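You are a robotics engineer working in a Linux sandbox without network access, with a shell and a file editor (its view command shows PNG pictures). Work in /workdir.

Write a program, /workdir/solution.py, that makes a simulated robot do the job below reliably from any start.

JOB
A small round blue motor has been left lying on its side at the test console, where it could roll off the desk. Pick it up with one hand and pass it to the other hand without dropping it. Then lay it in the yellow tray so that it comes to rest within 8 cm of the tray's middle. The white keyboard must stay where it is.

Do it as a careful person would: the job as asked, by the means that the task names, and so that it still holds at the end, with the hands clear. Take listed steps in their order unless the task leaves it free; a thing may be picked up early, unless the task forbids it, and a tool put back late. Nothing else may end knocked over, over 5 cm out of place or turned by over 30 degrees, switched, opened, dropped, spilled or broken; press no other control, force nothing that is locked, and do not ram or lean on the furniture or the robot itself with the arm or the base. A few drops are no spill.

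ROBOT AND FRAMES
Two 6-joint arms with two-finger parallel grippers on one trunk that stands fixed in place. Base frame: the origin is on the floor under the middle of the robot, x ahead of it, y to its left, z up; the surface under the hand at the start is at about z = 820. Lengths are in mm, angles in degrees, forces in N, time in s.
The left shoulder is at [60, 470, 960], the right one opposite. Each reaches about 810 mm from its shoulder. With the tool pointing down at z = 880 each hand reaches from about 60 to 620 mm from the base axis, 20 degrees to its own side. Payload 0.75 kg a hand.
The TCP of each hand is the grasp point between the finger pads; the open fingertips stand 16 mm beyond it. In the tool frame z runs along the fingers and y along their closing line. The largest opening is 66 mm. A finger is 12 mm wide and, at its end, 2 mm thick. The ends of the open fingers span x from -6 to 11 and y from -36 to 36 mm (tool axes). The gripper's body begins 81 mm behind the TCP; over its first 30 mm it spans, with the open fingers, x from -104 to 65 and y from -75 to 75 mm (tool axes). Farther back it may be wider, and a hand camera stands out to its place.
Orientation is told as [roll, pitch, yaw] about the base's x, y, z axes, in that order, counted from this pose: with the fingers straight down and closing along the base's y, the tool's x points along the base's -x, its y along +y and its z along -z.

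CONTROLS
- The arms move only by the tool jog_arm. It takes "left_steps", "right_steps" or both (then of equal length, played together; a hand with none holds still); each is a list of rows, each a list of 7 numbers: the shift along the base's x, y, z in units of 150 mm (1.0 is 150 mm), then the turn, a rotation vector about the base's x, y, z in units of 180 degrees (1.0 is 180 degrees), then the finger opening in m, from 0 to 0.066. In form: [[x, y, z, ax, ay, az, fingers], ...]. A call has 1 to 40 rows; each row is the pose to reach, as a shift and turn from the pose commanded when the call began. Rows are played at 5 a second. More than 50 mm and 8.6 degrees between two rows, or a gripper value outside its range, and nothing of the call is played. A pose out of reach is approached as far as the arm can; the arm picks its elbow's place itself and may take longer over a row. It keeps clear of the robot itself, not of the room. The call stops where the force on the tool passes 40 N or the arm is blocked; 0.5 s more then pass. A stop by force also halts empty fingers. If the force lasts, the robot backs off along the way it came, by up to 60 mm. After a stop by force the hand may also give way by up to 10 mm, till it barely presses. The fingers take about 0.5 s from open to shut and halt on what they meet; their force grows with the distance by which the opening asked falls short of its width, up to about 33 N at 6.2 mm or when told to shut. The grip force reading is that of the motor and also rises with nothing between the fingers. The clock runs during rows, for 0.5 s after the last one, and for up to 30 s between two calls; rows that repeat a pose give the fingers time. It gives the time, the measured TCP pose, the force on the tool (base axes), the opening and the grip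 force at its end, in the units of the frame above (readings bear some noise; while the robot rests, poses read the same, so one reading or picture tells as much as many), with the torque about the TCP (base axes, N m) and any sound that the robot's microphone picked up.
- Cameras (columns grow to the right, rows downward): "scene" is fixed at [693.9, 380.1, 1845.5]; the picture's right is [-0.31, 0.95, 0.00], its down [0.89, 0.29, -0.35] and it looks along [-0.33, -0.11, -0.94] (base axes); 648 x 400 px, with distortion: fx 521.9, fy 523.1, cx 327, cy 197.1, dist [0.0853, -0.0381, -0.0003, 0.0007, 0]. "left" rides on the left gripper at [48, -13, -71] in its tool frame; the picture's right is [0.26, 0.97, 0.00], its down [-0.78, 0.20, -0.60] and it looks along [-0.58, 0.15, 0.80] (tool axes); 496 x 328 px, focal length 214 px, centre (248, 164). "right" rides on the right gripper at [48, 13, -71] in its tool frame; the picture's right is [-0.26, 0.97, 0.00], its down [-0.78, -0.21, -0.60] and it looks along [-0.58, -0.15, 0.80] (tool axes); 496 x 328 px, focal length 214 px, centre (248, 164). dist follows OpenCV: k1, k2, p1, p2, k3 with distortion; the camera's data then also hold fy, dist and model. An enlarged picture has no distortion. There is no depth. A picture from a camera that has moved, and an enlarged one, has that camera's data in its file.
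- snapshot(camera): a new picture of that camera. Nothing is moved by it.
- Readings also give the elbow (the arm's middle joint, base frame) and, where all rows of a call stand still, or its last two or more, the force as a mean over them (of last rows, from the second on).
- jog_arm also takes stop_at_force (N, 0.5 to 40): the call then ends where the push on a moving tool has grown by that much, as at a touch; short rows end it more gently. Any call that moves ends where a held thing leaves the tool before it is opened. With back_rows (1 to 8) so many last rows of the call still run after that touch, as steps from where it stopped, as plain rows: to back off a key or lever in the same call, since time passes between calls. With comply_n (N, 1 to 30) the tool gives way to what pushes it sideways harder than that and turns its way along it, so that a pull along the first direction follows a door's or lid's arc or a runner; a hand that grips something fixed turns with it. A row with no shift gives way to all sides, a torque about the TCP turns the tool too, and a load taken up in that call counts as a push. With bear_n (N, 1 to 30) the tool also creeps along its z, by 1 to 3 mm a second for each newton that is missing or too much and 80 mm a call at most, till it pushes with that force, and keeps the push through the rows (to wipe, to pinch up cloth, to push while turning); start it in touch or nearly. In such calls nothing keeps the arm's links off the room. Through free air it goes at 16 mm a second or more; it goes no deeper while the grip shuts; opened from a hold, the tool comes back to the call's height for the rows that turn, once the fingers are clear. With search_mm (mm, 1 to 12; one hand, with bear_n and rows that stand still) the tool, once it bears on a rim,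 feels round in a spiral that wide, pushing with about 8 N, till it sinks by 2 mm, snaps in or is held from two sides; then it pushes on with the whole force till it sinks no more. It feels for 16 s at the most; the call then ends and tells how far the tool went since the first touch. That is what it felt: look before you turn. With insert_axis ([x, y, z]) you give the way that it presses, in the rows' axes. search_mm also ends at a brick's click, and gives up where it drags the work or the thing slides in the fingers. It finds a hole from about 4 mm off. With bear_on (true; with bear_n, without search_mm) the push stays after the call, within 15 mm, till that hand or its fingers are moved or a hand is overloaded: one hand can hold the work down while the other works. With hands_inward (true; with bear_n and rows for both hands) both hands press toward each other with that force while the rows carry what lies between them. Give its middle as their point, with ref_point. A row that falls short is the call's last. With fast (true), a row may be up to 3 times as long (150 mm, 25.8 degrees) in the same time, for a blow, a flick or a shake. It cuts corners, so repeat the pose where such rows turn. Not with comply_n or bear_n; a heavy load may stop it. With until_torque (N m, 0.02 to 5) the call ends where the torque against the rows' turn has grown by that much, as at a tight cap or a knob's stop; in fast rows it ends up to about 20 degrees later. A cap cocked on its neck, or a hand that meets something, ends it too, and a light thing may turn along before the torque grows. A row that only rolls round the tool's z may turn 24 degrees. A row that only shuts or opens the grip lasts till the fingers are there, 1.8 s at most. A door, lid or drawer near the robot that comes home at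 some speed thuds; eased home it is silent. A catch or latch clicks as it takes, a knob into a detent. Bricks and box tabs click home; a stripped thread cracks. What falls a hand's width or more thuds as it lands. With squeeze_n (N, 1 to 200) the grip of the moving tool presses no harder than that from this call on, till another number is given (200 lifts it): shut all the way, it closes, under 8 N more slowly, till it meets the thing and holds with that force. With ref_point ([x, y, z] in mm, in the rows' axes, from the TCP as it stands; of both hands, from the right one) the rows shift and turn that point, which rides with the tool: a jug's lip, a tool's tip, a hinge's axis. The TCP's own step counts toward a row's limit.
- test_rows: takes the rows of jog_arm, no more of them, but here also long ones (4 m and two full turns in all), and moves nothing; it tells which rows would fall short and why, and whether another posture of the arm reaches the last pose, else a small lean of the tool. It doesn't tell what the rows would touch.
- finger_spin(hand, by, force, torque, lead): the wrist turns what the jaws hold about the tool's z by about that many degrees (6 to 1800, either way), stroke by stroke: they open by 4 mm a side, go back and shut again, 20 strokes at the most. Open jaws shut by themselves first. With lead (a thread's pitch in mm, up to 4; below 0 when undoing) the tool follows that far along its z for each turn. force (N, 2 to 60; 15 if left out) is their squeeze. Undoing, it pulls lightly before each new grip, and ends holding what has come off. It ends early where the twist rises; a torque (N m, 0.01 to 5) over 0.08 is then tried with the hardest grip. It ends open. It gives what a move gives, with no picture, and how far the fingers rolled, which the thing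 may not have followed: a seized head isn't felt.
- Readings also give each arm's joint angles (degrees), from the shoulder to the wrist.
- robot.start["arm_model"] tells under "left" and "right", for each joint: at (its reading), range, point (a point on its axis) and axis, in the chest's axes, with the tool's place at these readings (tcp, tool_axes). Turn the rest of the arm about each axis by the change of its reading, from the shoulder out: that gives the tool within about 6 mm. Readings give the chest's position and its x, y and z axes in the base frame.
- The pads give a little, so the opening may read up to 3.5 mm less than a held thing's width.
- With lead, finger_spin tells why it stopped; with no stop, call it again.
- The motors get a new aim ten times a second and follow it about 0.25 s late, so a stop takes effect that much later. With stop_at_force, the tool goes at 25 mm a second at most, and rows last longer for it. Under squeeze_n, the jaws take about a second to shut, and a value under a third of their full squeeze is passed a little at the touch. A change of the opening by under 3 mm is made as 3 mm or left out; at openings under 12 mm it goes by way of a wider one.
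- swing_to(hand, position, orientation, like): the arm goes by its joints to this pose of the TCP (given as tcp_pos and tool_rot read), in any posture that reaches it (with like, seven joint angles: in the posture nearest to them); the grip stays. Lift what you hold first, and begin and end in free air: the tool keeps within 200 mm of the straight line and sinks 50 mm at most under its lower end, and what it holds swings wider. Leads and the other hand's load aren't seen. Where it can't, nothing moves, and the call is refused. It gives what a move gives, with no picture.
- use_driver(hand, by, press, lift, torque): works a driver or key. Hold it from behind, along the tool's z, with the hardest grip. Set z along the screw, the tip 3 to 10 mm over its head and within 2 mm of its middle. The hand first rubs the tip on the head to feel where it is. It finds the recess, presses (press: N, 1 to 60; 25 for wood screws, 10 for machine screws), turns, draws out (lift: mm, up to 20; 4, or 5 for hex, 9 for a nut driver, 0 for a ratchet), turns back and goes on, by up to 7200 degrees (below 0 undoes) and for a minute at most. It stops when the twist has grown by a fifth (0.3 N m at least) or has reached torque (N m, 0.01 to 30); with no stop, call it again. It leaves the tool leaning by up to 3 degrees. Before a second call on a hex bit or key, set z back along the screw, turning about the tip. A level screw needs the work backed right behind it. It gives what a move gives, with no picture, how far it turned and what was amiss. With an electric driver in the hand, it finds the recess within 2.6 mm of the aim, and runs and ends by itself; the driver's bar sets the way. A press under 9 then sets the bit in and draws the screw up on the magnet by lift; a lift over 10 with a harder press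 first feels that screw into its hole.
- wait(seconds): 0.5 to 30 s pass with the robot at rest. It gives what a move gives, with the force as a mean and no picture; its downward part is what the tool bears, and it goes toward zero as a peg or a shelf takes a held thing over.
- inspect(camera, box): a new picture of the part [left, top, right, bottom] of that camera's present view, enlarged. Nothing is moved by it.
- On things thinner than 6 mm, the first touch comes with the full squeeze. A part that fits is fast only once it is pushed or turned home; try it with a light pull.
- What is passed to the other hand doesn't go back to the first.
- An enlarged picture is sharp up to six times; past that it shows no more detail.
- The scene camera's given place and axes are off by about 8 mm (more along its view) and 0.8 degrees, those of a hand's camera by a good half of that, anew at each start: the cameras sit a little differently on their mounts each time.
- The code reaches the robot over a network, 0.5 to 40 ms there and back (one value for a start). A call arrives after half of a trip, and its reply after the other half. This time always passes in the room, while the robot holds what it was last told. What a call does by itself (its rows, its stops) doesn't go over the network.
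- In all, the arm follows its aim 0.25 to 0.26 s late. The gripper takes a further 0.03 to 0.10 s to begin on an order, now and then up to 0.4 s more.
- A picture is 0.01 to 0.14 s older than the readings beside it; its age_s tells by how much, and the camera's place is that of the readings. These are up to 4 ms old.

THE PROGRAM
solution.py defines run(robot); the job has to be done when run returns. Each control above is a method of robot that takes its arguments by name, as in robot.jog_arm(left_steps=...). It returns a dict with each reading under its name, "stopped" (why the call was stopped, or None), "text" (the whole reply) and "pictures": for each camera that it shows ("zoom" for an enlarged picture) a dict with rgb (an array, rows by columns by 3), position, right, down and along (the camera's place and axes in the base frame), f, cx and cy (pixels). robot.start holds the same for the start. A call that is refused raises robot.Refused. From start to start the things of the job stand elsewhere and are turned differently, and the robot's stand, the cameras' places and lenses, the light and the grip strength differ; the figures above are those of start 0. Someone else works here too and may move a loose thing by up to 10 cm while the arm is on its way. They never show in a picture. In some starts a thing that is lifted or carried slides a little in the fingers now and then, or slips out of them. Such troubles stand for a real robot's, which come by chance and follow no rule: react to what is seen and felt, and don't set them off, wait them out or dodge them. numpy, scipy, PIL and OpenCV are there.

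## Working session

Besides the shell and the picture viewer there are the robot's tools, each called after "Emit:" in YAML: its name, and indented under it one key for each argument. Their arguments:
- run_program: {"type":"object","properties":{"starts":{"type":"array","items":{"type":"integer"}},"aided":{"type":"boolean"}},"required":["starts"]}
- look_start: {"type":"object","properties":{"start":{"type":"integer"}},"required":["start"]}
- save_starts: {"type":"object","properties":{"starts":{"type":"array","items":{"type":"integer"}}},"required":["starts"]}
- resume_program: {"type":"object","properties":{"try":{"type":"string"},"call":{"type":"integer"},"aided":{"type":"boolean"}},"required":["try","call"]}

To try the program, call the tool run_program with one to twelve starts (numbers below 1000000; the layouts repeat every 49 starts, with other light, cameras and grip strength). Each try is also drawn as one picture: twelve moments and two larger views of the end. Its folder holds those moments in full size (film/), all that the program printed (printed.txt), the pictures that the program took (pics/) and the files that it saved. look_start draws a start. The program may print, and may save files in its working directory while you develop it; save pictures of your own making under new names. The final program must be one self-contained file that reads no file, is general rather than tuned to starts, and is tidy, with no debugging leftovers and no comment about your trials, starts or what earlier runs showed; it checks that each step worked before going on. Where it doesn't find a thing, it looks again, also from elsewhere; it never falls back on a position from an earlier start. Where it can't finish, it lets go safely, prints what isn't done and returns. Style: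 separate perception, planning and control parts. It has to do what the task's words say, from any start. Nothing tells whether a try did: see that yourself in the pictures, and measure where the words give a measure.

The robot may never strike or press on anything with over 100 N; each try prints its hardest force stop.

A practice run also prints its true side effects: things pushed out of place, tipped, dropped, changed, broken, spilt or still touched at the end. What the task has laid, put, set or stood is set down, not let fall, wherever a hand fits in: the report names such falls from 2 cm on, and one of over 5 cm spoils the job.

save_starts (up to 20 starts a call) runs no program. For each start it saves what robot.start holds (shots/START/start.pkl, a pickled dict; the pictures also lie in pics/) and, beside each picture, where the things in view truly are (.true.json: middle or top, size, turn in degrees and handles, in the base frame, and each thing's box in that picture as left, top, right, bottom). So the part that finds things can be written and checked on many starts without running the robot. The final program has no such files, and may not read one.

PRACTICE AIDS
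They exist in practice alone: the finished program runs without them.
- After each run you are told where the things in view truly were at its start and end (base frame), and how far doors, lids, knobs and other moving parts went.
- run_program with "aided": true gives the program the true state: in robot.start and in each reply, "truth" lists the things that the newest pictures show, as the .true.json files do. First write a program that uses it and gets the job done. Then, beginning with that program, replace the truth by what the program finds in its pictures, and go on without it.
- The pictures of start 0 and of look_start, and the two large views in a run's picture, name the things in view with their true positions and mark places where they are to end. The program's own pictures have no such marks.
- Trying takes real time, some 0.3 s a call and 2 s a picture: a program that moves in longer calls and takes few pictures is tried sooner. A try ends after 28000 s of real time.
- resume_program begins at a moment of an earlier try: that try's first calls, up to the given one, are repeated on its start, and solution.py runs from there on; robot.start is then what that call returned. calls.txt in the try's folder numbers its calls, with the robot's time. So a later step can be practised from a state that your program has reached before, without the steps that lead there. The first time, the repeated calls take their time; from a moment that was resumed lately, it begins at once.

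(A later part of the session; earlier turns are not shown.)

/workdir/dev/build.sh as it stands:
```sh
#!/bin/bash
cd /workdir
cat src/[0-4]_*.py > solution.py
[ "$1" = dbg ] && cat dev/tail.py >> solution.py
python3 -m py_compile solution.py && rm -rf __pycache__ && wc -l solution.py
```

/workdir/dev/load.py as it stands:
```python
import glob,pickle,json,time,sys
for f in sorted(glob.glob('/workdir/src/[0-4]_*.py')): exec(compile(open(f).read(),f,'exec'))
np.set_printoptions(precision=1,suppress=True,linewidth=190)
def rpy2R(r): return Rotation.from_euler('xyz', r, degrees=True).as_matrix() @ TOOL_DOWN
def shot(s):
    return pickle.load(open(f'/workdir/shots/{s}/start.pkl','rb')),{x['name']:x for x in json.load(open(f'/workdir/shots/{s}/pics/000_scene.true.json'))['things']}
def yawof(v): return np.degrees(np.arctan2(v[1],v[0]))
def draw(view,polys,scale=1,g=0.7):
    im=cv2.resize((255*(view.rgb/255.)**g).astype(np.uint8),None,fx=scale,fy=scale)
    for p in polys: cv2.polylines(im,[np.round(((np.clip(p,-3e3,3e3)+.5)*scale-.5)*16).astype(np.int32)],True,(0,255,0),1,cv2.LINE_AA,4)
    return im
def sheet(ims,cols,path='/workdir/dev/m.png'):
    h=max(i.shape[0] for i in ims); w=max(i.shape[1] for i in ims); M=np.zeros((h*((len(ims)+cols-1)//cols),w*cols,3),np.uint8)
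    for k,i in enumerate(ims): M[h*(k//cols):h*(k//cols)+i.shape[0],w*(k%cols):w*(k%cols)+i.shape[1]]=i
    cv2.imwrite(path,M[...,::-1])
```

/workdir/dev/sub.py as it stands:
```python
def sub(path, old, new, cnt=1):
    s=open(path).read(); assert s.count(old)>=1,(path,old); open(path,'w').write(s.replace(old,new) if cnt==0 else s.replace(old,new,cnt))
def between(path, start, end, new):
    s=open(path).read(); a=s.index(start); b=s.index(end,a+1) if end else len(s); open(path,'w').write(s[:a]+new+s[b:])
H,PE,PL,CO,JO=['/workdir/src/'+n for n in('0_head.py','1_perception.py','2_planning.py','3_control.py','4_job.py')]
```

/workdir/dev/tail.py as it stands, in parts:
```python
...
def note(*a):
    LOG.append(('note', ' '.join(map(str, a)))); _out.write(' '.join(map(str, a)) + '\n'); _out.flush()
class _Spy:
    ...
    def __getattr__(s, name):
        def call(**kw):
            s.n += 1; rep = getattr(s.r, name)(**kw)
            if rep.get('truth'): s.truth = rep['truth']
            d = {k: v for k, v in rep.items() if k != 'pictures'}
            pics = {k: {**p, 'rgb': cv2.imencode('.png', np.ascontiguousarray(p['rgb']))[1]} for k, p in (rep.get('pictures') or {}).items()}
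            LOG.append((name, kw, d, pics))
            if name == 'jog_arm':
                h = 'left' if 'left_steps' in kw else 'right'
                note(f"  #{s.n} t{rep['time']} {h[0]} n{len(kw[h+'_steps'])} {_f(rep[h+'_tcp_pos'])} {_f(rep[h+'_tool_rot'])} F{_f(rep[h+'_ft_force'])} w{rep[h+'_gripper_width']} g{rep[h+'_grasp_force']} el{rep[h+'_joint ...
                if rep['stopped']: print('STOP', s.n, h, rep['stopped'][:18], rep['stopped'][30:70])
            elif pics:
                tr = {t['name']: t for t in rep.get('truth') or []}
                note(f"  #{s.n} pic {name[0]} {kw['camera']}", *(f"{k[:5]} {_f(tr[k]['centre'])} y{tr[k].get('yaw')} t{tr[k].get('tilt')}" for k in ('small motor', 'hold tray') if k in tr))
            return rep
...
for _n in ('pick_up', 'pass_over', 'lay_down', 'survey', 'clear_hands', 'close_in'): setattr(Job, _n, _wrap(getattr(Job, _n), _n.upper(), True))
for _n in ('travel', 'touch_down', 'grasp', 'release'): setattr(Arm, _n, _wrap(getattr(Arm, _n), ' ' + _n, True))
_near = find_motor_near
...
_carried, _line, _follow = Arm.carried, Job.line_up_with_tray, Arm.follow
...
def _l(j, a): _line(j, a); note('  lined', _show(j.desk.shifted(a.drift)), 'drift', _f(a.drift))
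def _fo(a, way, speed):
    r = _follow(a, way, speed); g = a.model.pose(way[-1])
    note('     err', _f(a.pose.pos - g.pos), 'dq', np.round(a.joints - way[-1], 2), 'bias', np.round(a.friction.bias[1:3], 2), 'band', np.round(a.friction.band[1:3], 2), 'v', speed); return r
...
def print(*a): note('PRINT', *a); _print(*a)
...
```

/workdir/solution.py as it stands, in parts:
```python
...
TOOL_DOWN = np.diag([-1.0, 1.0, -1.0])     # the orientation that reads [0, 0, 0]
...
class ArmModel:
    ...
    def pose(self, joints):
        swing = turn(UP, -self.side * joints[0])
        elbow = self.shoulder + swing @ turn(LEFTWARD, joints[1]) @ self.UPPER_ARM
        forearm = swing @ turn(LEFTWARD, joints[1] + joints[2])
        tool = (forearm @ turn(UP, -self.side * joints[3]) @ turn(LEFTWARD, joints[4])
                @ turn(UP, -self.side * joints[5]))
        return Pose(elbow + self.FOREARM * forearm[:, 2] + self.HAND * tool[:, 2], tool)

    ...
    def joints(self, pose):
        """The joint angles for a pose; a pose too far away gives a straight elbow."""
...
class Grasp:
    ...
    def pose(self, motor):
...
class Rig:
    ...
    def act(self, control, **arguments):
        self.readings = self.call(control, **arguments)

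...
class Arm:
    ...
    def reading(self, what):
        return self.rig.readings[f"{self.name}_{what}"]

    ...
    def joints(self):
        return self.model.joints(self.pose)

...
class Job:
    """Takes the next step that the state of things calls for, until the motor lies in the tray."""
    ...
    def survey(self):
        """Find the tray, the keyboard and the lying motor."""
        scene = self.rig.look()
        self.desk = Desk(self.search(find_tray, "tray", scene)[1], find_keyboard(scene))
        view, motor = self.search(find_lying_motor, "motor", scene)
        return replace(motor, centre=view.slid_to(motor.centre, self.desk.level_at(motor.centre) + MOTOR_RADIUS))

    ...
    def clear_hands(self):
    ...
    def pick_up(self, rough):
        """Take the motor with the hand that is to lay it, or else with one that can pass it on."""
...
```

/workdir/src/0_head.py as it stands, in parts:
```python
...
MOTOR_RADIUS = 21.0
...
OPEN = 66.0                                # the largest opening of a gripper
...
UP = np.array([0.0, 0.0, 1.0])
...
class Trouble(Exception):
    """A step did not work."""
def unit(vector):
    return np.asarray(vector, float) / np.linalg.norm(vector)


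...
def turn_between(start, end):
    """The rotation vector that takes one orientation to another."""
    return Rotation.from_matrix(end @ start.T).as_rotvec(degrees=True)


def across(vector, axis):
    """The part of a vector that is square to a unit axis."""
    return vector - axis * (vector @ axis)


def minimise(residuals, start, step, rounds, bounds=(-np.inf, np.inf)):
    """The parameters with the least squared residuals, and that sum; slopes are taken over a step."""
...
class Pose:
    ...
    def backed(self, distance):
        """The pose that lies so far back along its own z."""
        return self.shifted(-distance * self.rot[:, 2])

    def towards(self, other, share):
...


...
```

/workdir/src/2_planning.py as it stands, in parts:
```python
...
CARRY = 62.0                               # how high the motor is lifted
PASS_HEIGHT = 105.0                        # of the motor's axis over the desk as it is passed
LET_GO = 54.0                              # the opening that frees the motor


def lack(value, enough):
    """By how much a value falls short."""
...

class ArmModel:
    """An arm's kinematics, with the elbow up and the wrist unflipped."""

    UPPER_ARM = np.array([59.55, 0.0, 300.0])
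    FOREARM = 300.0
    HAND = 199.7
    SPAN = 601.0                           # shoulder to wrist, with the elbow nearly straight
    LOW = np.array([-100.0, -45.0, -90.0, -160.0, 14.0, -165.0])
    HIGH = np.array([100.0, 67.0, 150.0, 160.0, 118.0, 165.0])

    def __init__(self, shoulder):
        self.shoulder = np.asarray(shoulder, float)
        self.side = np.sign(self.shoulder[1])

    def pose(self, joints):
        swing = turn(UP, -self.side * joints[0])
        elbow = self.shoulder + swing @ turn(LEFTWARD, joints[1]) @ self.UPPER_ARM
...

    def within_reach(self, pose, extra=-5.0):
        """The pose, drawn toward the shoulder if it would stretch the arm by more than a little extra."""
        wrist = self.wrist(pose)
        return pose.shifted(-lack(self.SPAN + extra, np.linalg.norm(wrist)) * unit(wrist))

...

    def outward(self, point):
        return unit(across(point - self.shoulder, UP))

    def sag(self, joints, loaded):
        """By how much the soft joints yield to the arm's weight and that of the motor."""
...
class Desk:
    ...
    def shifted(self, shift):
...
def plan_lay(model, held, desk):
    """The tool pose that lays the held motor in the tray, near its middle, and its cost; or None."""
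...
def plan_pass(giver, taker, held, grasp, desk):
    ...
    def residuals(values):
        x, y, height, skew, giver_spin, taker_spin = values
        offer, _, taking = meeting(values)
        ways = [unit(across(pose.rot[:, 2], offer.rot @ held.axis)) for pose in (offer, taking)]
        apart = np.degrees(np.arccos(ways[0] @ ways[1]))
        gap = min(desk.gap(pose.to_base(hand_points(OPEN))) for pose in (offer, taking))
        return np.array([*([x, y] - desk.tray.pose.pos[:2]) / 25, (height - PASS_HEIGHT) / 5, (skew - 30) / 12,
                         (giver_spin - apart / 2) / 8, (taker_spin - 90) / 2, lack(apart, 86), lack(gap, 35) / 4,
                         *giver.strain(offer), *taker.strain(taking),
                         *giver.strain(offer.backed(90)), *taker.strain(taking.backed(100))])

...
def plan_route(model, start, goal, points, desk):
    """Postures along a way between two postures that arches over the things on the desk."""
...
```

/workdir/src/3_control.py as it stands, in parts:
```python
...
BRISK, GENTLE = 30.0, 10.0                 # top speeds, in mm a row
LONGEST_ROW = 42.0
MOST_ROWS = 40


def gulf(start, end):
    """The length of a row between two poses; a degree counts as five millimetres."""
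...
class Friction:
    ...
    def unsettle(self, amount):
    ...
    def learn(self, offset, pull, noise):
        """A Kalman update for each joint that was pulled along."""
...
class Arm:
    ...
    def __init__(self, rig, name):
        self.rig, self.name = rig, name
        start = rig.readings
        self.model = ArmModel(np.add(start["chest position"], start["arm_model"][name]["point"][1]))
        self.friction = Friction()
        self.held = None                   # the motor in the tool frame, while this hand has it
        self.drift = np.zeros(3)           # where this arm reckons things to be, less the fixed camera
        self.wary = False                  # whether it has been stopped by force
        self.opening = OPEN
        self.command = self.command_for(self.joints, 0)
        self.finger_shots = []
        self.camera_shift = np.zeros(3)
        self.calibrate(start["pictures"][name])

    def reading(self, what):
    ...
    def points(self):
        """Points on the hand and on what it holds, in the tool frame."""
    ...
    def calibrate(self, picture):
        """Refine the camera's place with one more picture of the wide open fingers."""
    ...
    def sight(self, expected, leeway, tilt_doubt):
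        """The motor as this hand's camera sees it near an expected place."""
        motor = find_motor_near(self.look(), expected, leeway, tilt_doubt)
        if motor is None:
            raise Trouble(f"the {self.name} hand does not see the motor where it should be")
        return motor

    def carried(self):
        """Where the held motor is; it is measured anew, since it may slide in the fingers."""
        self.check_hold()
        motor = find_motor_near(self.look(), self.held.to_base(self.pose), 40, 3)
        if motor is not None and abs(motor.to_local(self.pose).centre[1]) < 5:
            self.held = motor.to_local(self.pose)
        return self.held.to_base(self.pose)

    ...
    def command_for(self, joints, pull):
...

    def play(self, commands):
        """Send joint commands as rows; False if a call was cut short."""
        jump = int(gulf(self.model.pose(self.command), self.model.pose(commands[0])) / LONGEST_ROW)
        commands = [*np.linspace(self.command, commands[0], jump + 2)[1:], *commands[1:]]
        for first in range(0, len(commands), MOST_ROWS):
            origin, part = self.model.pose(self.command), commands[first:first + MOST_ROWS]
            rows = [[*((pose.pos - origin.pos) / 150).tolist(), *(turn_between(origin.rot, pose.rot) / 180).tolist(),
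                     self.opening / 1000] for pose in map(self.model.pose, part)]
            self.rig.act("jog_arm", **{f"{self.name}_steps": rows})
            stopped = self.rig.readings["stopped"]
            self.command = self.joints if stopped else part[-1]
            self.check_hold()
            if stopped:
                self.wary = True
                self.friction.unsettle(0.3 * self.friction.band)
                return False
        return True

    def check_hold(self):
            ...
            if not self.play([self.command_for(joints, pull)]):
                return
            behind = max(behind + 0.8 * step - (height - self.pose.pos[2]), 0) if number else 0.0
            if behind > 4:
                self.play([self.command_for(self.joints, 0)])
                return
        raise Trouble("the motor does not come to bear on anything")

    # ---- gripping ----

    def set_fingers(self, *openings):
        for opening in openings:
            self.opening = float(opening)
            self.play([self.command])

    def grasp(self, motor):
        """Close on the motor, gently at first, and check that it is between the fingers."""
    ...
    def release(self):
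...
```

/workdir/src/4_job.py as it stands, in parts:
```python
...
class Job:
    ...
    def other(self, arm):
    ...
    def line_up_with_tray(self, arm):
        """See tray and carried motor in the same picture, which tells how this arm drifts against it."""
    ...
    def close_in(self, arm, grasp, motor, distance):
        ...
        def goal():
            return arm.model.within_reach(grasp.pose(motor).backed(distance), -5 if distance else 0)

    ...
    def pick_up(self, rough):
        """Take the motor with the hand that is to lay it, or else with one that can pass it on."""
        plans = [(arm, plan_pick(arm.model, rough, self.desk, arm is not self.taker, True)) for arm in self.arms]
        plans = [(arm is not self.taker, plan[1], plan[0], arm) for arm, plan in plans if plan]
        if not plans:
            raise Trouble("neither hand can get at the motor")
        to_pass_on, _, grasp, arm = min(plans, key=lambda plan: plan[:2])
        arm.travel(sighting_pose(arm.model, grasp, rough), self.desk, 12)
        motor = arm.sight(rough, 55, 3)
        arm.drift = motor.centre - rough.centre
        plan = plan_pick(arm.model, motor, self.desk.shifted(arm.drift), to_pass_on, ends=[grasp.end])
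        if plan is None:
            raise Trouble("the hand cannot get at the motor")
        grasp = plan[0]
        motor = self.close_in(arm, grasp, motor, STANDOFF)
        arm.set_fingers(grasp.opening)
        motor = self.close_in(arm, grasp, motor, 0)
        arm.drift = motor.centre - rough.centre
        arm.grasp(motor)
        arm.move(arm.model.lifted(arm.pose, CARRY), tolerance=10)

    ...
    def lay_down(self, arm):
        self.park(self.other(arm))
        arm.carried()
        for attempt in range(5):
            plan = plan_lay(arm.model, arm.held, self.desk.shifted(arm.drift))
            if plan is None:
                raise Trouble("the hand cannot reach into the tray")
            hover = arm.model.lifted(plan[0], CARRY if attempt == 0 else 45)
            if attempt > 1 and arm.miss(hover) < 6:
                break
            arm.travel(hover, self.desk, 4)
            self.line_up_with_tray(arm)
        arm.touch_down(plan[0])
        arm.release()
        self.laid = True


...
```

```bash
cd /workdir; cat runs/015_start7/notes.txt | head -90; ls runs/015_start7; grep -n "" runs/015_start7/calls.txt | sed -n 1,30p | cut -c1-160
```

```text
start cmd 52.30 30.77 q 54.82 31.60 F26 tau 4.2 -0.8 
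up cmd 50.80 29.77 q 54.64 31.13 F12 tau 7.2 3.5 
up cmd 54.54 31.23 q 54.54 31.23 F12 tau 1.1 -0.8 STOP
 resync cmd 52.42 30.25 q 54.51 31.02 F35 tau 7.8 0.1 
relax cmd 54.63 31.55 q 54.63 31.55 F13 tau 1.0 -1.0 STOP
 resync cmd 52.52 30.58 q 54.25 29.24 F18 tau 2.2 3.0 
still cmd 52.52 30.58 q 54.15 29.28 F19 tau 2.0 3.1 
still cmd 52.52 30.58 q 54.23 29.07 F17 tau 2.4 3.0 
still cmd 52.52 30.58 q 54.24 29.00 F16 tau 2.8 3.1 
still cmd 52.52 30.58 q 54.28 28.89 F15 tau 2.4 2.8 
still cmd 52.52 30.58 q 54.30 28.79 F14 tau 2.8 2.9 
still cmd 52.52 30.58 q 54.38 28.60 F12 tau 2.8 2.6 
still cmd 52.52 30.58 q 54.23 28.91 F12 tau 3.0 2.7 
still cmd 52.52 30.58 q 54.24 28.85 F11 tau 2.6 2.4 
still5 cmd 52.52 30.58 q 54.32 28.63 F12 tau 2.3 2.4 
still5 cmd 52.52 30.58 q 54.13 28.95 F9 tau 2.6 2.2 
still5 cmd 52.52 30.58 q 54.32 28.53 F8 tau 2.8 2.1 
e+ cmd 52.52 30.88 q 54.44 30.25 F32 tau 6.0 -0.6 
e+ cmd 52.52 31.18 q 54.21 30.84 F14 tau 5.3 1.3 
e+ cmd 52.52 31.48 q 54.35 31.20 F28 tau 6.0 0.0 
e+ cmd 52.52 31.78 q 54.45 31.19 F33 tau 6.0 -0.6 
e+ cmd 52.52 32.08 q 54.45 31.53 F35 tau 6.3 -0.7 
e+ cmd 52.52 32.38 q 54.26 32.22 F27 tau 6.5 0.3 
s+e+ cmd 52.82 32.68 q 54.42 31.98 F20 tau 4.5 -0.0 
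s+e+ cmd 53.12 32.98 q 54.30 32.35 F10 tau 4.1 1.1 
s+e+ cmd 53.42 33.28 q 54.40 33.05 F25 tau 4.2 -0.6 
s+e+ cmd 53.72 33.58 q 54.31 34.01 F9 tau 3.5 2.4 
s+e+ cmd 54.02 33.88 q 54.35 35.03 F25 tau 3.8 -0.9 
s+e+ cmd 54.32 34.18 q 54.55 36.20 F28 tau 5.0 -0.7 
s+e+ cmd 54.62 34.48 q 54.55 36.25 F9 tau 3.1 0.7 
s+e+ cmd 54.92 34.78 q 54.51 36.36 F19 tau 3.1 -0.5 
s+ cmd 55.22 34.78 q 54.46 36.75 F11 tau 2.8 0.2 
s+ cmd 55.52 34.78 q 54.55 37.40 F6 tau 2.5 0.7 
s+ cmd 55.82 34.78 q 54.44 36.94 F30 tau -0.2 3.3 
s+ cmd 56.12 34.78 q 54.58 36.50 F17 tau -0.5 1.8 
s- cmd 55.82 34.78 q 54.55 37.03 F12 tau 1.6 -0.6 
s- cmd 55.52 34.78 q 54.51 35.85 F33 tau -1.2 3.1 
s- cmd 55.22 34.78 q 54.64 35.72 F11 tau 0.2 -1.1 
s- cmd 54.92 34.78 q 54.54 35.98 F11 tau 1.0 1.7 
e- cmd 54.92 34.48 q 54.48 34.89 F32 tau -0.2 3.5 
e- cmd 54.92 34.18 q 54.53 34.95 F21 tau -0.1 2.3 
e- cmd 54.92 33.88 q 54.40 34.43 F31 tau -0.9 3.0 
e- cmd 54.92 33.58 q 54.90 32.80 F5 tau 0.2 -0.5 
e- cmd 54.92 33.28 q 54.95 32.15 F30 tau -2.1 2.4 
e- cmd 54.92 32.98 q 55.20 32.78 F14 tau 1.8 -0.7 
s-e- cmd 54.62 32.68 q 55.17 32.60 F19 tau 2.9 -0.6 
s-e- cmd 54.32 32.38 q 54.94 32.46 F22 tau 1.7 3.3 
s-e- cmd 54.02 32.08 q 55.05 31.87 F22 tau 4.2 -0.3 
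s-e- cmd 53.72 31.78 q 54.86 31.41 F13 tau 3.1 2.8 
s-e- cmd 53.42 31.48 q 54.69 31.65 F14 tau 3.2 3.0 
s-e- cmd 53.12 31.18 q 54.61 28.99 F25 tau 1.1 3.4 
s-e- cmd 52.82 30.88 q 54.72 28.61 F18 tau 1.8 2.9 
s-e- cmd 52.52 30.58 q 54.73 28.33 F13 tau 4.2 0.7 
s- cmd 52.22 30.58 q 54.71 28.33 F8 tau 4.3 1.7 
s- cmd 51.92 30.58 q 54.68 28.93 F35 tau 6.6 -0.7 
s- cmd 51.62 30.58 q 54.56 28.65 F12 tau 5.4 3.5 
s- cmd 54.51 29.90 q 54.51 29.90 F12 tau 0.9 -0.9 STOP
 resync cmd 52.39 28.93 q 54.01 27.64 F18 tau 1.8 2.9 
s-e+ cmd 52.09 29.23 q 54.18 26.93 F6 tau 3.6 1.9 
s-e+ cmd 51.79 29.53 q 54.03 27.94 F28 tau 5.3 -0.6 
s-e+ cmd 51.49 29.83 q 54.26 27.89 F28 tau 5.7 -0.3 
s-e+ cmd 51.19 30.13 q 54.04 28.58 F26 tau 6.2 0.2 
s-e+ cmd 50.89 30.43 q 53.97 28.74 F21 tau 7.4 1.6 
s-e+ cmd 50.59 30.73 q 54.17 28.35 F38 tau 8.6 0.0 
calls.txt
film
film.png
notes.txt
pics
printed.txt
solution.py
1:1 2.2 s jog_arm
2:2 2.2 s snapshot
3:3 11.4 s jog_arm
4:4 11.4 s snapshot
5:5 14.6 s jog_arm
6:6 14.6 s snapshot
7:7 15.7 s jog_arm
8:8 18.6 s jog_arm
9:9 20.1 s jog_arm
10:10 21.6 s jog_arm
11:11 23.1 s jog_arm
12:12 23.2 s snapshot
13:13 24.8 s jog_arm
14:14 26.3 s jog_arm
15:15 26.3 s snapshot
16:16 27.3 s jog_arm
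17:17 28.0 s jog_arm
18:18 28.9 s jog_arm
19:19 32.2 s jog_arm
20:20 33.1 s jog_arm
21:21 34.4 s jog_arm
22:22 35.1 s jog_arm
23:23 35.7 s jog_arm
24:24 36.4 s jog_arm
25:25 37.1 s jog_arm
26:26 37.8 s jog_arm
27:27 38.5 s jog_arm
28:28 39.3 s jog_arm
29:29 40.0 s jog_arm
30:30 40.7 s jog_arm
```

```bash
cd /workdir; cat > dev/exp3.py <<'E'

def run(robot):
    job = Job(robot); rig = job.rig; arm = job.arms[0]; m = arm.model
    out = open('notes.txt', 'w')
    job.clear_hands(); job.pick_up(job.survey())
    def show(tag, cmd, t0):
        r = rig.readings; j = np.array(arm.reading('joint angles'))[[0, 1, 3, 4, 5, 6]]
        out.write(f"{tag} dt {r['time']-t0:.1f} cmd {np.round(cmd,1)} q-cmd {np.round(j-cmd,1)} dp {np.round(arm.pose.pos-m.pose(cmd).pos,1)} F{np.linalg.norm(arm.reading('ft_force')):.0f} {r['stopped'] or ''}\n"); out.flush()
    def swing(q, tag):
        p = m.pose(q); t0 = rig.readings['time']
        rpy = Rotation.from_matrix(p.rot @ TOOL_DOWN.T).as_euler('xyz', degrees=True)
        try:
            rig.readings = robot.swing_to(hand='left', position=p.pos.tolist(), orientation=rpy.tolist(), like=[q[0], q[1], 0, *q[2:]])
        except robot.Refused as e:
            out.write(f"{tag} refused {e}\n"); return
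        show(tag, q, t0)
    q0 = arm.joints.copy(); q0[1] -= 2
    swing(q0, 'here'); out.write(rig.readings['text'] + '\n')
    for k in range(3):
        swing(q0 + [0, -12, 20, 0, -8, 0], 'in')
        swing(q0, 'out')
    for k in range(2):
        swing(q0 + [0, -4, 6, 0, -2, 0], 'in small')
        swing(q0, 'out small')
    swing(q0 + [0, -1, 0, 0, 0, 0], 'tiny')
    swing(q0 + [0, -1, 1, 0, 0, 0], 'tiny')
    swing(q0 + [0, 0, 1, 0, 0, 0], 'tiny')
    t0 = rig.readings['time']
    rig.act('jog_arm', left_steps=[[0, 0, 0, 0, 0, 0, 0]] * 2); show('jog0', q0 + [0, 0, 1, 0, 0, 0], t0)
    swing(q0 + [0, 2, 0, 0, 0, 0], 'down')
    swing(q0 + [0, 4, 0, 0, 0, 0], 'down')
E
cat src/[0-4]_*.py dev/exp3.py > solution.py
```

```text
(no output)
```

Emit:
run_program:
  starts: [7]
  aided: true

```text
start 7: the program ran to its end; ended at 44 s after 33 calls; force stops 5, the hardest at 40 N; side effects: motor is still touched; motor does not stay where it was left; picture: runs/016_start7/film.png
truly, at the start (base frame, mm): small motor middle [669.0, 261.0, 863.0], turned -90.0 degrees; hold tray middle [603.0, 36.0, 840.0], turned -167.0 degrees; keyboard middle [690.0, 407.0, 833.0], turned -94.0 degrees; blue pliers handle middle [531.0, -250.0, 828.0], turned to 0.0 degrees (shut 0.0, open 16.0); crimping pliers middle [553.0, -226.0, 828.0], turned 82.0 degrees; mouse middle [530.0, 697.0, 836.0], turned -90.0 degrees
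truly, at the end (base frame, mm): small motor middle [664.0, 263.0, 898.0], turned -90.0 degrees; hold tray middle [603.0, 36.0, 840.0], turned -167.0 degrees; keyboard middle [690.0, 407.0, 833.0], turned -94.0 degrees; enter key middle [668.0, 350.0, 841.0], slid to -0.0 (shut 0.0, open 4.0); blue pliers handle middle [531.0, -250.0, 828.0], turned to 0.0 degrees (shut 0.0, open 16.0); crimping pliers middle [553.0, -226.0, 828.0], turned 82.0 degrees; start button middle [965.0, 455.0, 896.0], slid to -0.0 (shut 0.0, open 4.0); faster button middle [965.0, 510.0, 896.0], slid to -0.0 (shut 0.0, open 4.0); slower button middle [965.0, 565.0, 896.0], slid to -0.0 (shut 0.0, open 4.0); mouse middle [530.0, 697.0, 836.0], turned -90.0 degrees
truly, parts that move: blue pliers handle turns from 0 (shut) to 16 (open) degrees: 0 at the start, 0 to 0 on the way, 0 at the end; enter key slides from 0 (shut) to 4 (open) mm: -0 at the start, -0 to -0 on the way, -0 at the end; start button slides from 0 (shut) to 4 (open) mm: -0 at the start, -0 to -0 on the way, -0 at the end; faster button slides from 0 (shut) to 4 (open) mm: -0 at the start, -0 to -0 on the way, -0 at the end; slower button slides from 0 (shut) to 4 (open) mm: -0 at the start, -0 to -0 on the way, -0 at the end; console enable switch turns from 0 (shut) to 90 (open) degrees: 90 at the start, 90 to 90 on the way, 90 at the end
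```

```bash
cd /workdir; cat runs/016_start7/notes.txt | cut -c1-260 | grep -v "^right_\|^chest"
```

```text
here dt 0.7 cmd [ 8.  52.7 30.8 27.3 80.3 94.3] q-cmd [0.  2.  0.2 0.  0.1 0. ] dp [ -1.5   0.3 -23.5] F3 
time: 30.0
left_tcp_pos: [666.0, 293.9, 935.4]
left_tool_rot: [-12.2, 28.2, 84.5]
left_ft_force: [1.1, -1.2, -2.8]
left_torque: [-0.11, -0.22, 0.12]
left_gripper_width: 43.2
left_grasp_force: 31.7
left_joint angles: [8.0, 54.7, 0.0, 31.0, 27.3, 80.4, 94.3]
left_elbow: [337.0, 431.0, 1085.2]
in dt 1.1 cmd [ 8.  40.7 50.8 27.3 72.3 94.3] q-cmd [  0.   13.5 -12.8  -0.4   5.5   0.1] dp [ 16.   -3.6 -70.5] F26 stopped (left hand): the force on the tool passed its limit at 40 N (the readings are from after the stop); the commanded pose is now the measu
out dt 0.8 cmd [ 8.  52.7 30.8 27.3 80.3 94.3] q-cmd [ 0.   1.2  1.4 -0.4 -0.4 -0.1] dp [ -2.3   1.9 -22.1] F28 
in dt 1.1 cmd [ 8.  40.7 50.8 27.3 72.3 94.3] q-cmd [  0.   13.2 -13.4  -0.5   6.1   0.1] dp [ 16.5  -2.9 -64.2] F31 stopped (left hand): the force on the tool passed its limit at 40 N (the readings are from after the stop); the commanded pose is now the measu
out dt 0.8 cmd [ 8.  52.7 30.8 27.3 80.3 94.3] q-cmd [ 0.   0.9  0.8 -0.4  0.1 -0.2] dp [ -2.3   1.8 -15.9] F34 
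in dt 1.1 cmd [ 8.  40.7 50.8 27.3 72.3 94.3] q-cmd [  0.   12.5 -11.1  -0.7   4.9   0.1] dp [ 13.8  -1.8 -69.9] F27 stopped (left hand): the force on the tool passed its limit at 40 N (the readings are from after the stop); the commanded pose is now the measu
out dt 0.9 cmd [ 8.  52.7 30.8 27.3 80.3 94.3] q-cmd [ 0.   0.9  0.6 -0.5  0.2 -0.1] dp [ -2.1   2.1 -15.5] F34 
in small dt 1.1 cmd [ 8.  48.7 36.8 27.3 78.3 94.3] q-cmd [ 0.   5.3 -1.2 -0.5  1.1  0.1] dp [ -2.    1.6 -51.7] F1 stopped (left hand): the force on the tool passed its limit at 40 N (the readings are from after the stop); the commanded pose is now the measur
out small dt 0.8 cmd [ 8.  52.7 30.8 27.3 80.3 94.3] q-cmd [ 0.   1.1  1.9 -0.4 -0.5 -0.2] dp [ -2.8   2.3 -24. ] F26 
in small dt 1.1 cmd [ 8.  48.7 36.8 27.3 78.3 94.3] q-cmd [ 0.   5.2 -0.8 -0.5  0.7 -0.1] dp [ -1.7   1.8 -52.8] F32 stopped (left hand): the force on the tool passed its limit at 40 N (the readings are from after the stop); the commanded pose is now the measu
out small dt 0.8 cmd [ 8.  52.7 30.8 27.3 80.3 94.3] q-cmd [ 0.   1.   0.7 -0.5  0.1  0. ] dp [ -1.9   2.2 -17. ] F31 
tiny dt 0.8 cmd [ 8.  51.7 30.8 27.3 80.3 94.3] q-cmd [ 0.   2.   0.6 -0.5 -0.   0. ] dp [ -1.3   2.1 -27.8] F15 
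tiny dt 0.7 cmd [ 8.  51.7 31.8 27.3 80.3 94.3] q-cmd [ 0.   2.1  0.6 -0.4 -0.3 -0.1] dp [ -0.6   1.6 -27.2] F9 
tiny dt 0.7 cmd [ 8.  52.7 31.8 27.3 80.3 94.3] q-cmd [ 0.   1.1  1.2 -0.5 -0.4 -0.1] dp [ -1.9   2.3 -20.5] F17 
jog0 dt 0.9 cmd [ 8.  52.7 31.8 27.3 80.3 94.3] q-cmd [ 0.   1.1  1.  -0.6 -0.2  0. ] dp [ -2.    2.2 -19.3] F29 
down dt 0.8 cmd [ 8.  54.7 30.8 27.3 80.3 94.3] q-cmd [ 0.   0.9  0.7 -0.5  0.1  0. ] dp [ -2.5   2.  -15.3] F35 
down dt 0.7 cmd [ 8.  56.7 30.8 27.3 80.3 94.3] q-cmd [ 0.   0.3  1.  -0.5 -0.3 -0.2] dp [ -2.3   1.9 -10.7] F4 
```

```bash
cd /workdir; cp -r src dev/src_v1; cat > dev/e1.py <<'E'
exec(open('/workdir/dev/sub.py').read())
# ---- planning: helpers of the arm model
sub(PL,'''    SPAN = 601.0                           # shoulder to wrist, with the elbow nearly straight
''','''    SPAN = 601.0                           # shoulder to wrist, with the elbow nearly straight
    EASY_SPAN = 550.0                      # ... and with the elbow well bent
''')
between(PL,'    def within_reach(','    def outward(','''    def within_reach(self, pose, span=SPAN - 5):
        """The pose, drawn toward the shoulder if the wrist would be farther from it than a span."""
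        wrist = self.wrist(pose)
        return pose.shifted(-lack(span, np.linalg.norm(wrist)) * unit(wrist))

    def lifted(self, pose, height, span=SPAN - 5):
        """The pose so much higher, drawn in level if the wrist would be farther off than a span."""
        pose = pose.shifted(height * UP)
        wrist = self.wrist(pose)
        level = across(wrist, UP)
        return pose.shifted(-lack(np.sqrt(span ** 2 - wrist[2] ** 2), np.linalg.norm(level)) * unit(level))

    def joints_keeping_shoulder(self, pose, start):
        """The joint angles that come nearest to a pose with the shoulder as it is; the tool leans instead."""
        def residuals(others):
            joints = np.insert(others, SHOULDER, start[SHOULDER])
            reached = self.pose(joints)
            return np.array([*(reached.pos - pose.pos), *turn_between(reached.rot, pose.rot),
                             10 * lack(joints[ELBOW], STRAIGHTEST)])

        return np.insert(minimise(residuals, np.delete(start, SHOULDER), 0.05, 20)[0], SHOULDER, start[SHOULDER])

''')
sub(PL,'''LET_GO = 54.0                              # the opening that frees the motor
''','''LET_GO = 54.0                              # the opening that frees the motor
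SHOULDER, ELBOW = 1, 2                     # among an arm's six joints
STRAIGHTEST = 21.0                         # the least angle that the elbow is ever given
''')
sub(PL,'''        return np.array([*([x, y] - desk.tray.pose.pos[:2]) / 25, (height''','''        stretch = [np.linalg.norm(arm.wrist(pose)) / 4 - arm.EASY_SPAN / 4 + 3
                   for arm, pose in ((giver, offer), (taker, taking))]
        return np.array([*lack(0, np.array(stretch)), *([x, y] - desk.tray.pose.pos[:2]) / 40, (height''')
# ---- control
sub(CO,'''        self.wary = False                  # whether it has been stopped by force
        self.opening = OPEN
        self.command = self.command_for(self.joints, 0)
        self.finger_shots = []
        self.camera_shift = np.zeros(3)
        self.calibrate(start["pictures"][name])
''','''        self.opening = OPEN
        self.command = None                # the joint angles last commanded; rows count from there
        self.finger_shots = []
        self.camera_shift = np.zeros(3)
        self.calibrate(start["pictures"][name])
''')
between(CO,'    def play(','    # ---- gripping','''    def went_through(self):
        """Whether the last call ran to its end; a hand that had the motor must still have it."""
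        stopped = self.rig.readings["stopped"]
        if stopped:
            self.command = None
        if self.held and self.width < 1.5 * MOTOR_RADIUS:
            self.held = None
            raise Trouble(f"the motor slipped out of the {self.name} hand")
        return not stopped

    def swing(self, command):
        """Give the joints a command outright; False if they are stopped."""
        pose = self.model.pose(command)
        angles = Rotation.from_matrix(pose.rot @ TOOL_DOWN.T).as_euler("xyz", degrees=True)
        self.rig.act("swing_to", hand=self.name, position=pose.pos.tolist(), orientation=angles.tolist(),
                     like=np.insert(command, ELBOW, 0).tolist())
        self.command = command
        return self.went_through()

    def play(self, commands):
        """Send joint commands as rows; False if they are stopped."""
        if self.command is None and not any(self.swing(self.command_for(self.joints, 0)) for _ in range(3)):
            raise Trouble(f"the {self.name} arm is blocked")
        steps = []
        for last, command in zip([self.command, *commands], commands):
            parts = 1 + int(gulf(self.model.pose(last), self.model.pose(command)) / LONGEST_ROW)
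            steps += list(np.linspace(last, command, parts + 1)[1:])
        for first in range(0, len(steps), MOST_ROWS):
            origin, part = self.model.pose(self.command), steps[first:first + MOST_ROWS]
            rows = [[*((pose.pos - origin.pos) / 150).tolist(), *(turn_between(origin.rot, pose.rot) / 180).tolist(),
                     self.opening / 1000] for pose in map(self.model.pose, part)]
            self.rig.act("jog_arm", **{f"{self.name}_steps": rows})
            self.command = part[-1]
            if not self.went_through():
                return False
        return True

    def timed(self, way, speed):
        """Postures for successive rows along a way, easing in and out, and slower when stretched."""
        poses = [self.model.pose(joints) for joints in way]
        lengths = np.maximum([gulf(*pair) for pair in zip(poses, poses[1:])], 5 * np.abs(np.diff(way[:, ELBOW])))
        marks = np.cumsum([0, *lengths])
        shares = np.linspace(0, 1, int(np.ceil(1.5 * marks[-1] / speed)) + 2)[1:]
        reached = marks[-1] * shares ** 2 * (3 - 2 * shares)
        return np.column_stack([np.interp(reached, marks, angles) for angles in way.T])

    def follow(self, way, speed, free=True):
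        """Go through a list of postures, then ease the joints; False if stopped. Free moves teach the friction."""
        start = last = self.joints
        commands, pull = [], np.zeros(6)
        for joints in self.timed(np.array([start, *way]), speed):
            pull = np.clip(pull + (joints - last) / 0.08, -1, 1)
            commands.append(self.command_for(joints, pull))
            last = joints
        if not self.play(commands + 2 * commands[-1:] + [self.command_for(last, 0)]):
            return False
        if free:
            self.friction.unsettle(0.005 * np.linalg.norm(last - start))
            self.friction.learn(self.joints - self.sag(self.joints) - commands[-1], pull, 0.01 * speed)
        return True

    def hop(self, goal):
        """Go to a posture up and over, so that shoulder and elbow always turn the same way."""
        start, top = self.joints, self.joints
        top[SHOULDER] = min(start[SHOULDER], goal[SHOULDER])
        stages = []
        for rise, pull in ((4, np.sign(top - start)), (6, 0)):
            top[ELBOW] = min(start[ELBOW], max(min(start[ELBOW], goal[ELBOW]) - rise, STRAIGHTEST))
            stages.append(self.command_for(top, pull))
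        return all(map(self.swing, [*stages, self.command_for(goal, np.sign(goal - top))]))

    def strained(self, goal):
        """Whether the arm is loaded and nearly stretched, here or at a pose.

        The friction of shoulder and elbow then reads as a collision if they turn against each other.
        """
        return self.held is not None and min(self.joints[ELBOW], self.model.joints(goal)[ELBOW]) < STRAINED

    def way_to(self, goal, keep_shoulder=False):
        """Postures along the straight line to a pose."""
        poses = [self.pose.towards(goal, share) for share in np.linspace(0, 1, 7)[1:]]
        if keep_shoulder:
            return [self.model.joints_keeping_shoulder(pose, self.joints) for pose in poses[2::3]]
        return [self.model.joints(self.model.within_reach(pose, self.model.SPAN)) for pose in poses]

    def miss(self, goal):
        """How far the tool is from a pose; two degrees count as a millimetre."""
        return max(np.linalg.norm(goal.pos - self.pose.pos), np.linalg.norm(turn_between(self.pose.rot, goal.rot)) / 2)

    def move(self, goal, speed=GENTLE, tolerance=2.0):
        """Go straight to a pose, or as the arm's friction allows, and correct what it falls short by."""
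        stops = 0
        for _ in range(4 + 2 * self.strained(goal) + 2):
            wary = stops > 1 or self.strained(goal)
            way = self.way_to(goal, keep_shoulder=wary)
            end = self.model.pose(way[-1])
            if wary and gulf(end, goal) > 20:
                self.hop(self.model.joints(goal))
            elif self.miss(end) > tolerance:
                stops += not self.follow(way, speed)
            else:
                break
        if self.miss(goal) > tolerance + 8:
            raise Trouble(f"the {self.name} hand did not get to its place")

    def travel(self, goal, desk, tolerance=6.0):
        """Go to a far pose, over the things on the desk."""
        desk = desk and desk.shifted(self.drift)
        for hopping in (False, False, True, False, True, False, True, False):
            if self.miss(goal) <= tolerance:
                return None
            route = plan_route(self.model, self.joints, self.model.joints(goal), self.points(), desk)
            if hopping:
                self.hop(route[len(route) // 3])
            elif self.follow(route, BRISK):
                return self.move(goal, tolerance=tolerance)
        raise Trouble(f"the {self.name} arm is blocked")

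    def set_down(self, goal):
        """Lower the hand to about a pose, until it stays behind because what it holds bears on something."""
        above = goal.shifted(40 * UP)
        if strained := self.strained(goal):
            above = self.model.pose(self.model.joints_keeping_shoulder(above, self.model.joints(goal)))
        self.move(above, tolerance=5 if strained else 3)
        for depth in (12, 24, 36):
            way = self.way_to(goal.shifted(-depth * UP), keep_shoulder=strained)
            self.follow(way, GENTLE * 0.8, free=False)
            if self.model.pose(way[-1]).pos[2] + 7 < self.pose.pos[2] < goal.pos[2] + 14:
                self.play([self.command_for(self.joints, 0)])
                return
        raise Trouble("the motor does not come to bear on the tray's floor")

''')
sub(CO,'''MOST_ROWS = 40
''','''MOST_ROWS = 40
STRAINED = 50.0                            # the elbow's angle under which a loaded arm counts as stretched
''')
sub(CO,'''        self.check_hold()
        motor = find''','''        motor = find''')
sub(CO,'''            self.play([self.command])
''','''            self.play([self.command_for(self.joints, 0) if self.command is None else self.command])
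''')
# ---- job
sub(JO,'''grasp.pose(motor).backed(distance), -5 if distance else 0)''','''grasp.pose(motor).backed(distance), arm.model.SPAN)''')
sub(JO,'''arm.move(arm.model.lifted(arm.pose, CARRY), tolerance=10)''','''arm.move(arm.model.lifted(arm.pose, CARRY, arm.model.EASY_SPAN), tolerance=12)''')
between(JO,'        for attempt in range(5):','        arm.release()\n        self.laid','''        for attempt in range(5):
            plan = plan_lay(arm.model, arm.held, self.desk.shifted(arm.drift))
            if plan is None:
                raise Trouble("the hand cannot reach into the tray")
            hover = arm.model.lifted(plan[0], CARRY, arm.model.EASY_SPAN)
            if attempt and arm.miss(hover) < 10:
                break
            arm.travel(hover, self.desk, 6)
            self.line_up_with_tray(arm)
        arm.set_down(plan[0])
''')
sub('/workdir/dev/tail.py',"'touch_down'","'set_down', 'hop'")
sub('/workdir/dev/tail.py',"""            if name == 'jog_arm':
                h = 'left' if 'left_steps' in kw else 'right'
                note(f"  #{s.n} t{rep['time']} {h[0]} n{len(kw[h+'_steps'])} ""","""            if name in ('jog_arm', 'swing_to'):
                h = kw.get('hand') or ('left' if 'left_steps' in kw else 'right')
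                note(f"  #{s.n} t{rep['time']} {h[0]} n{len(kw.get(h+'_steps', ''))} """)
sub('/workdir/dev/tail.py',"""el{rep[h+'_joint angles'][3]}", rep['stopped'] or '')
                if rep['stopped']: print('STOP', s.n, h, rep['stopped'][:18], rep['stopped'][30:70])""","""sh{rep[h+'_joint angles'][1]} el{rep[h+'_joint angles'][3]}", (rep['stopped'] or '').replace('the force on the tool passed its limit', '')[:60])""")
sub('/workdir/dev/tail.py',"""def _fo(a, way, speed):
    r = _follow(a, way, speed);""","""def _fo(a, way, speed, **k):
    r = _follow(a, way, speed, **k);""")
E
python3 dev/e1.py && dev/build.sh dbg && cat dev/t_plan.py
```

```text
1357 solution.py
exec(open('/workdir/dev/load.py').read())
L,R=ArmModel([60,470,960]),ArmModel([60,-470,960])
for s in map(int,sys.argv[1:]) if sys.argv[1:] else range(39):
    d,T=shot(s); t0=time.time()
    bx=lambda n,sz:Box(Pose(np.array([*T[n]['centre'][:2],820.]),turn(UP,T[n]['yaw'])),sz)
    desk=Desk(bx('hold tray',TRAY_SIZE),bx('keyboard',KEYBOARD_SIZE)); m=Motor(np.array(T['small motor']['centre'])+[0,9,0],np.array([0,-1.,0]))
    g=plan_pick(L,m,desk,True); t1=time.time()
    if g is None: print(s,'no pick'); continue
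    g=g[0]; P=g.pose(m); held=m.to_local(P)
    o=f"{s} x{m.centre[0]:.0f} e{g.end} a{g.lean:.0f} t{g.spin:.0f} d{g.depth:.0f} w{g.opening:.0f} q{L.joints(P)[2]:.0f} g{desk.gap(P.to_base(finger_points(g.opening))):.1f}"
    tg=plan_taker_grasp(R,-free_end(held),desk); t2=time.time()
    if tg is None: print(o,'no taker grasp'); continue
    pp=plan_pass(L,R,held,tg,desk)
    if pp is None: print(o,'no pass'); continue
    offer,tk=pp; mm=held.to_base(offer); tk=plan_take(offer,mm,tk)
    if tk is None: print(o,'no take'); continue
    Q=tk.pose(mm); o+=f" | pass {mm.centre.round()} {yawof(mm.axis):.0f} s{tk.spin:.0f} a{tk.lean} sp{tk.spot} g{cKDTree(offer.to_base(hand_points(42))).query(Q.to_base(hand_points(42)))[0].min():.0f} {desk.gap(offer.to_base(hand_points(66))):.0f} {desk.gap(Q.to_base(hand_points(66))):.0f}"
    h2=mm.to_local(Q); t3=time.time(); lay=plan_lay(R,h2,desk)
    if lay is None: print(o,'no lay'); continue
    lay,c=lay; ml=h2.to_base(lay).to_local(desk.tray.pose)
    pass
    print(o,f"| lay {ml.middle()[:2].round()} y{yawof(ml.axis):.0f} p{np.degrees(np.arcsin(ml.axis[2])):.0f} q{R.joints(lay)[2]:.0f} w{desk.wall_gap(lay.to_base(motor_points(h2))*[1,1,0]+828*UP):.0f} wf{desk.wall_gap(lay.to_base(finger_points(LET_GO))):.0f} r{desk.wall_gap(lay.to_base(BODY_POINTS)):.0f} f{lay.to_base(finger_points(LET_GO))[:,2].min()-828:.1f} c{c:.0f}",'| %.1f %.1f %.1f'%(t1-t0,t2-t1,time.time()-t3))
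```

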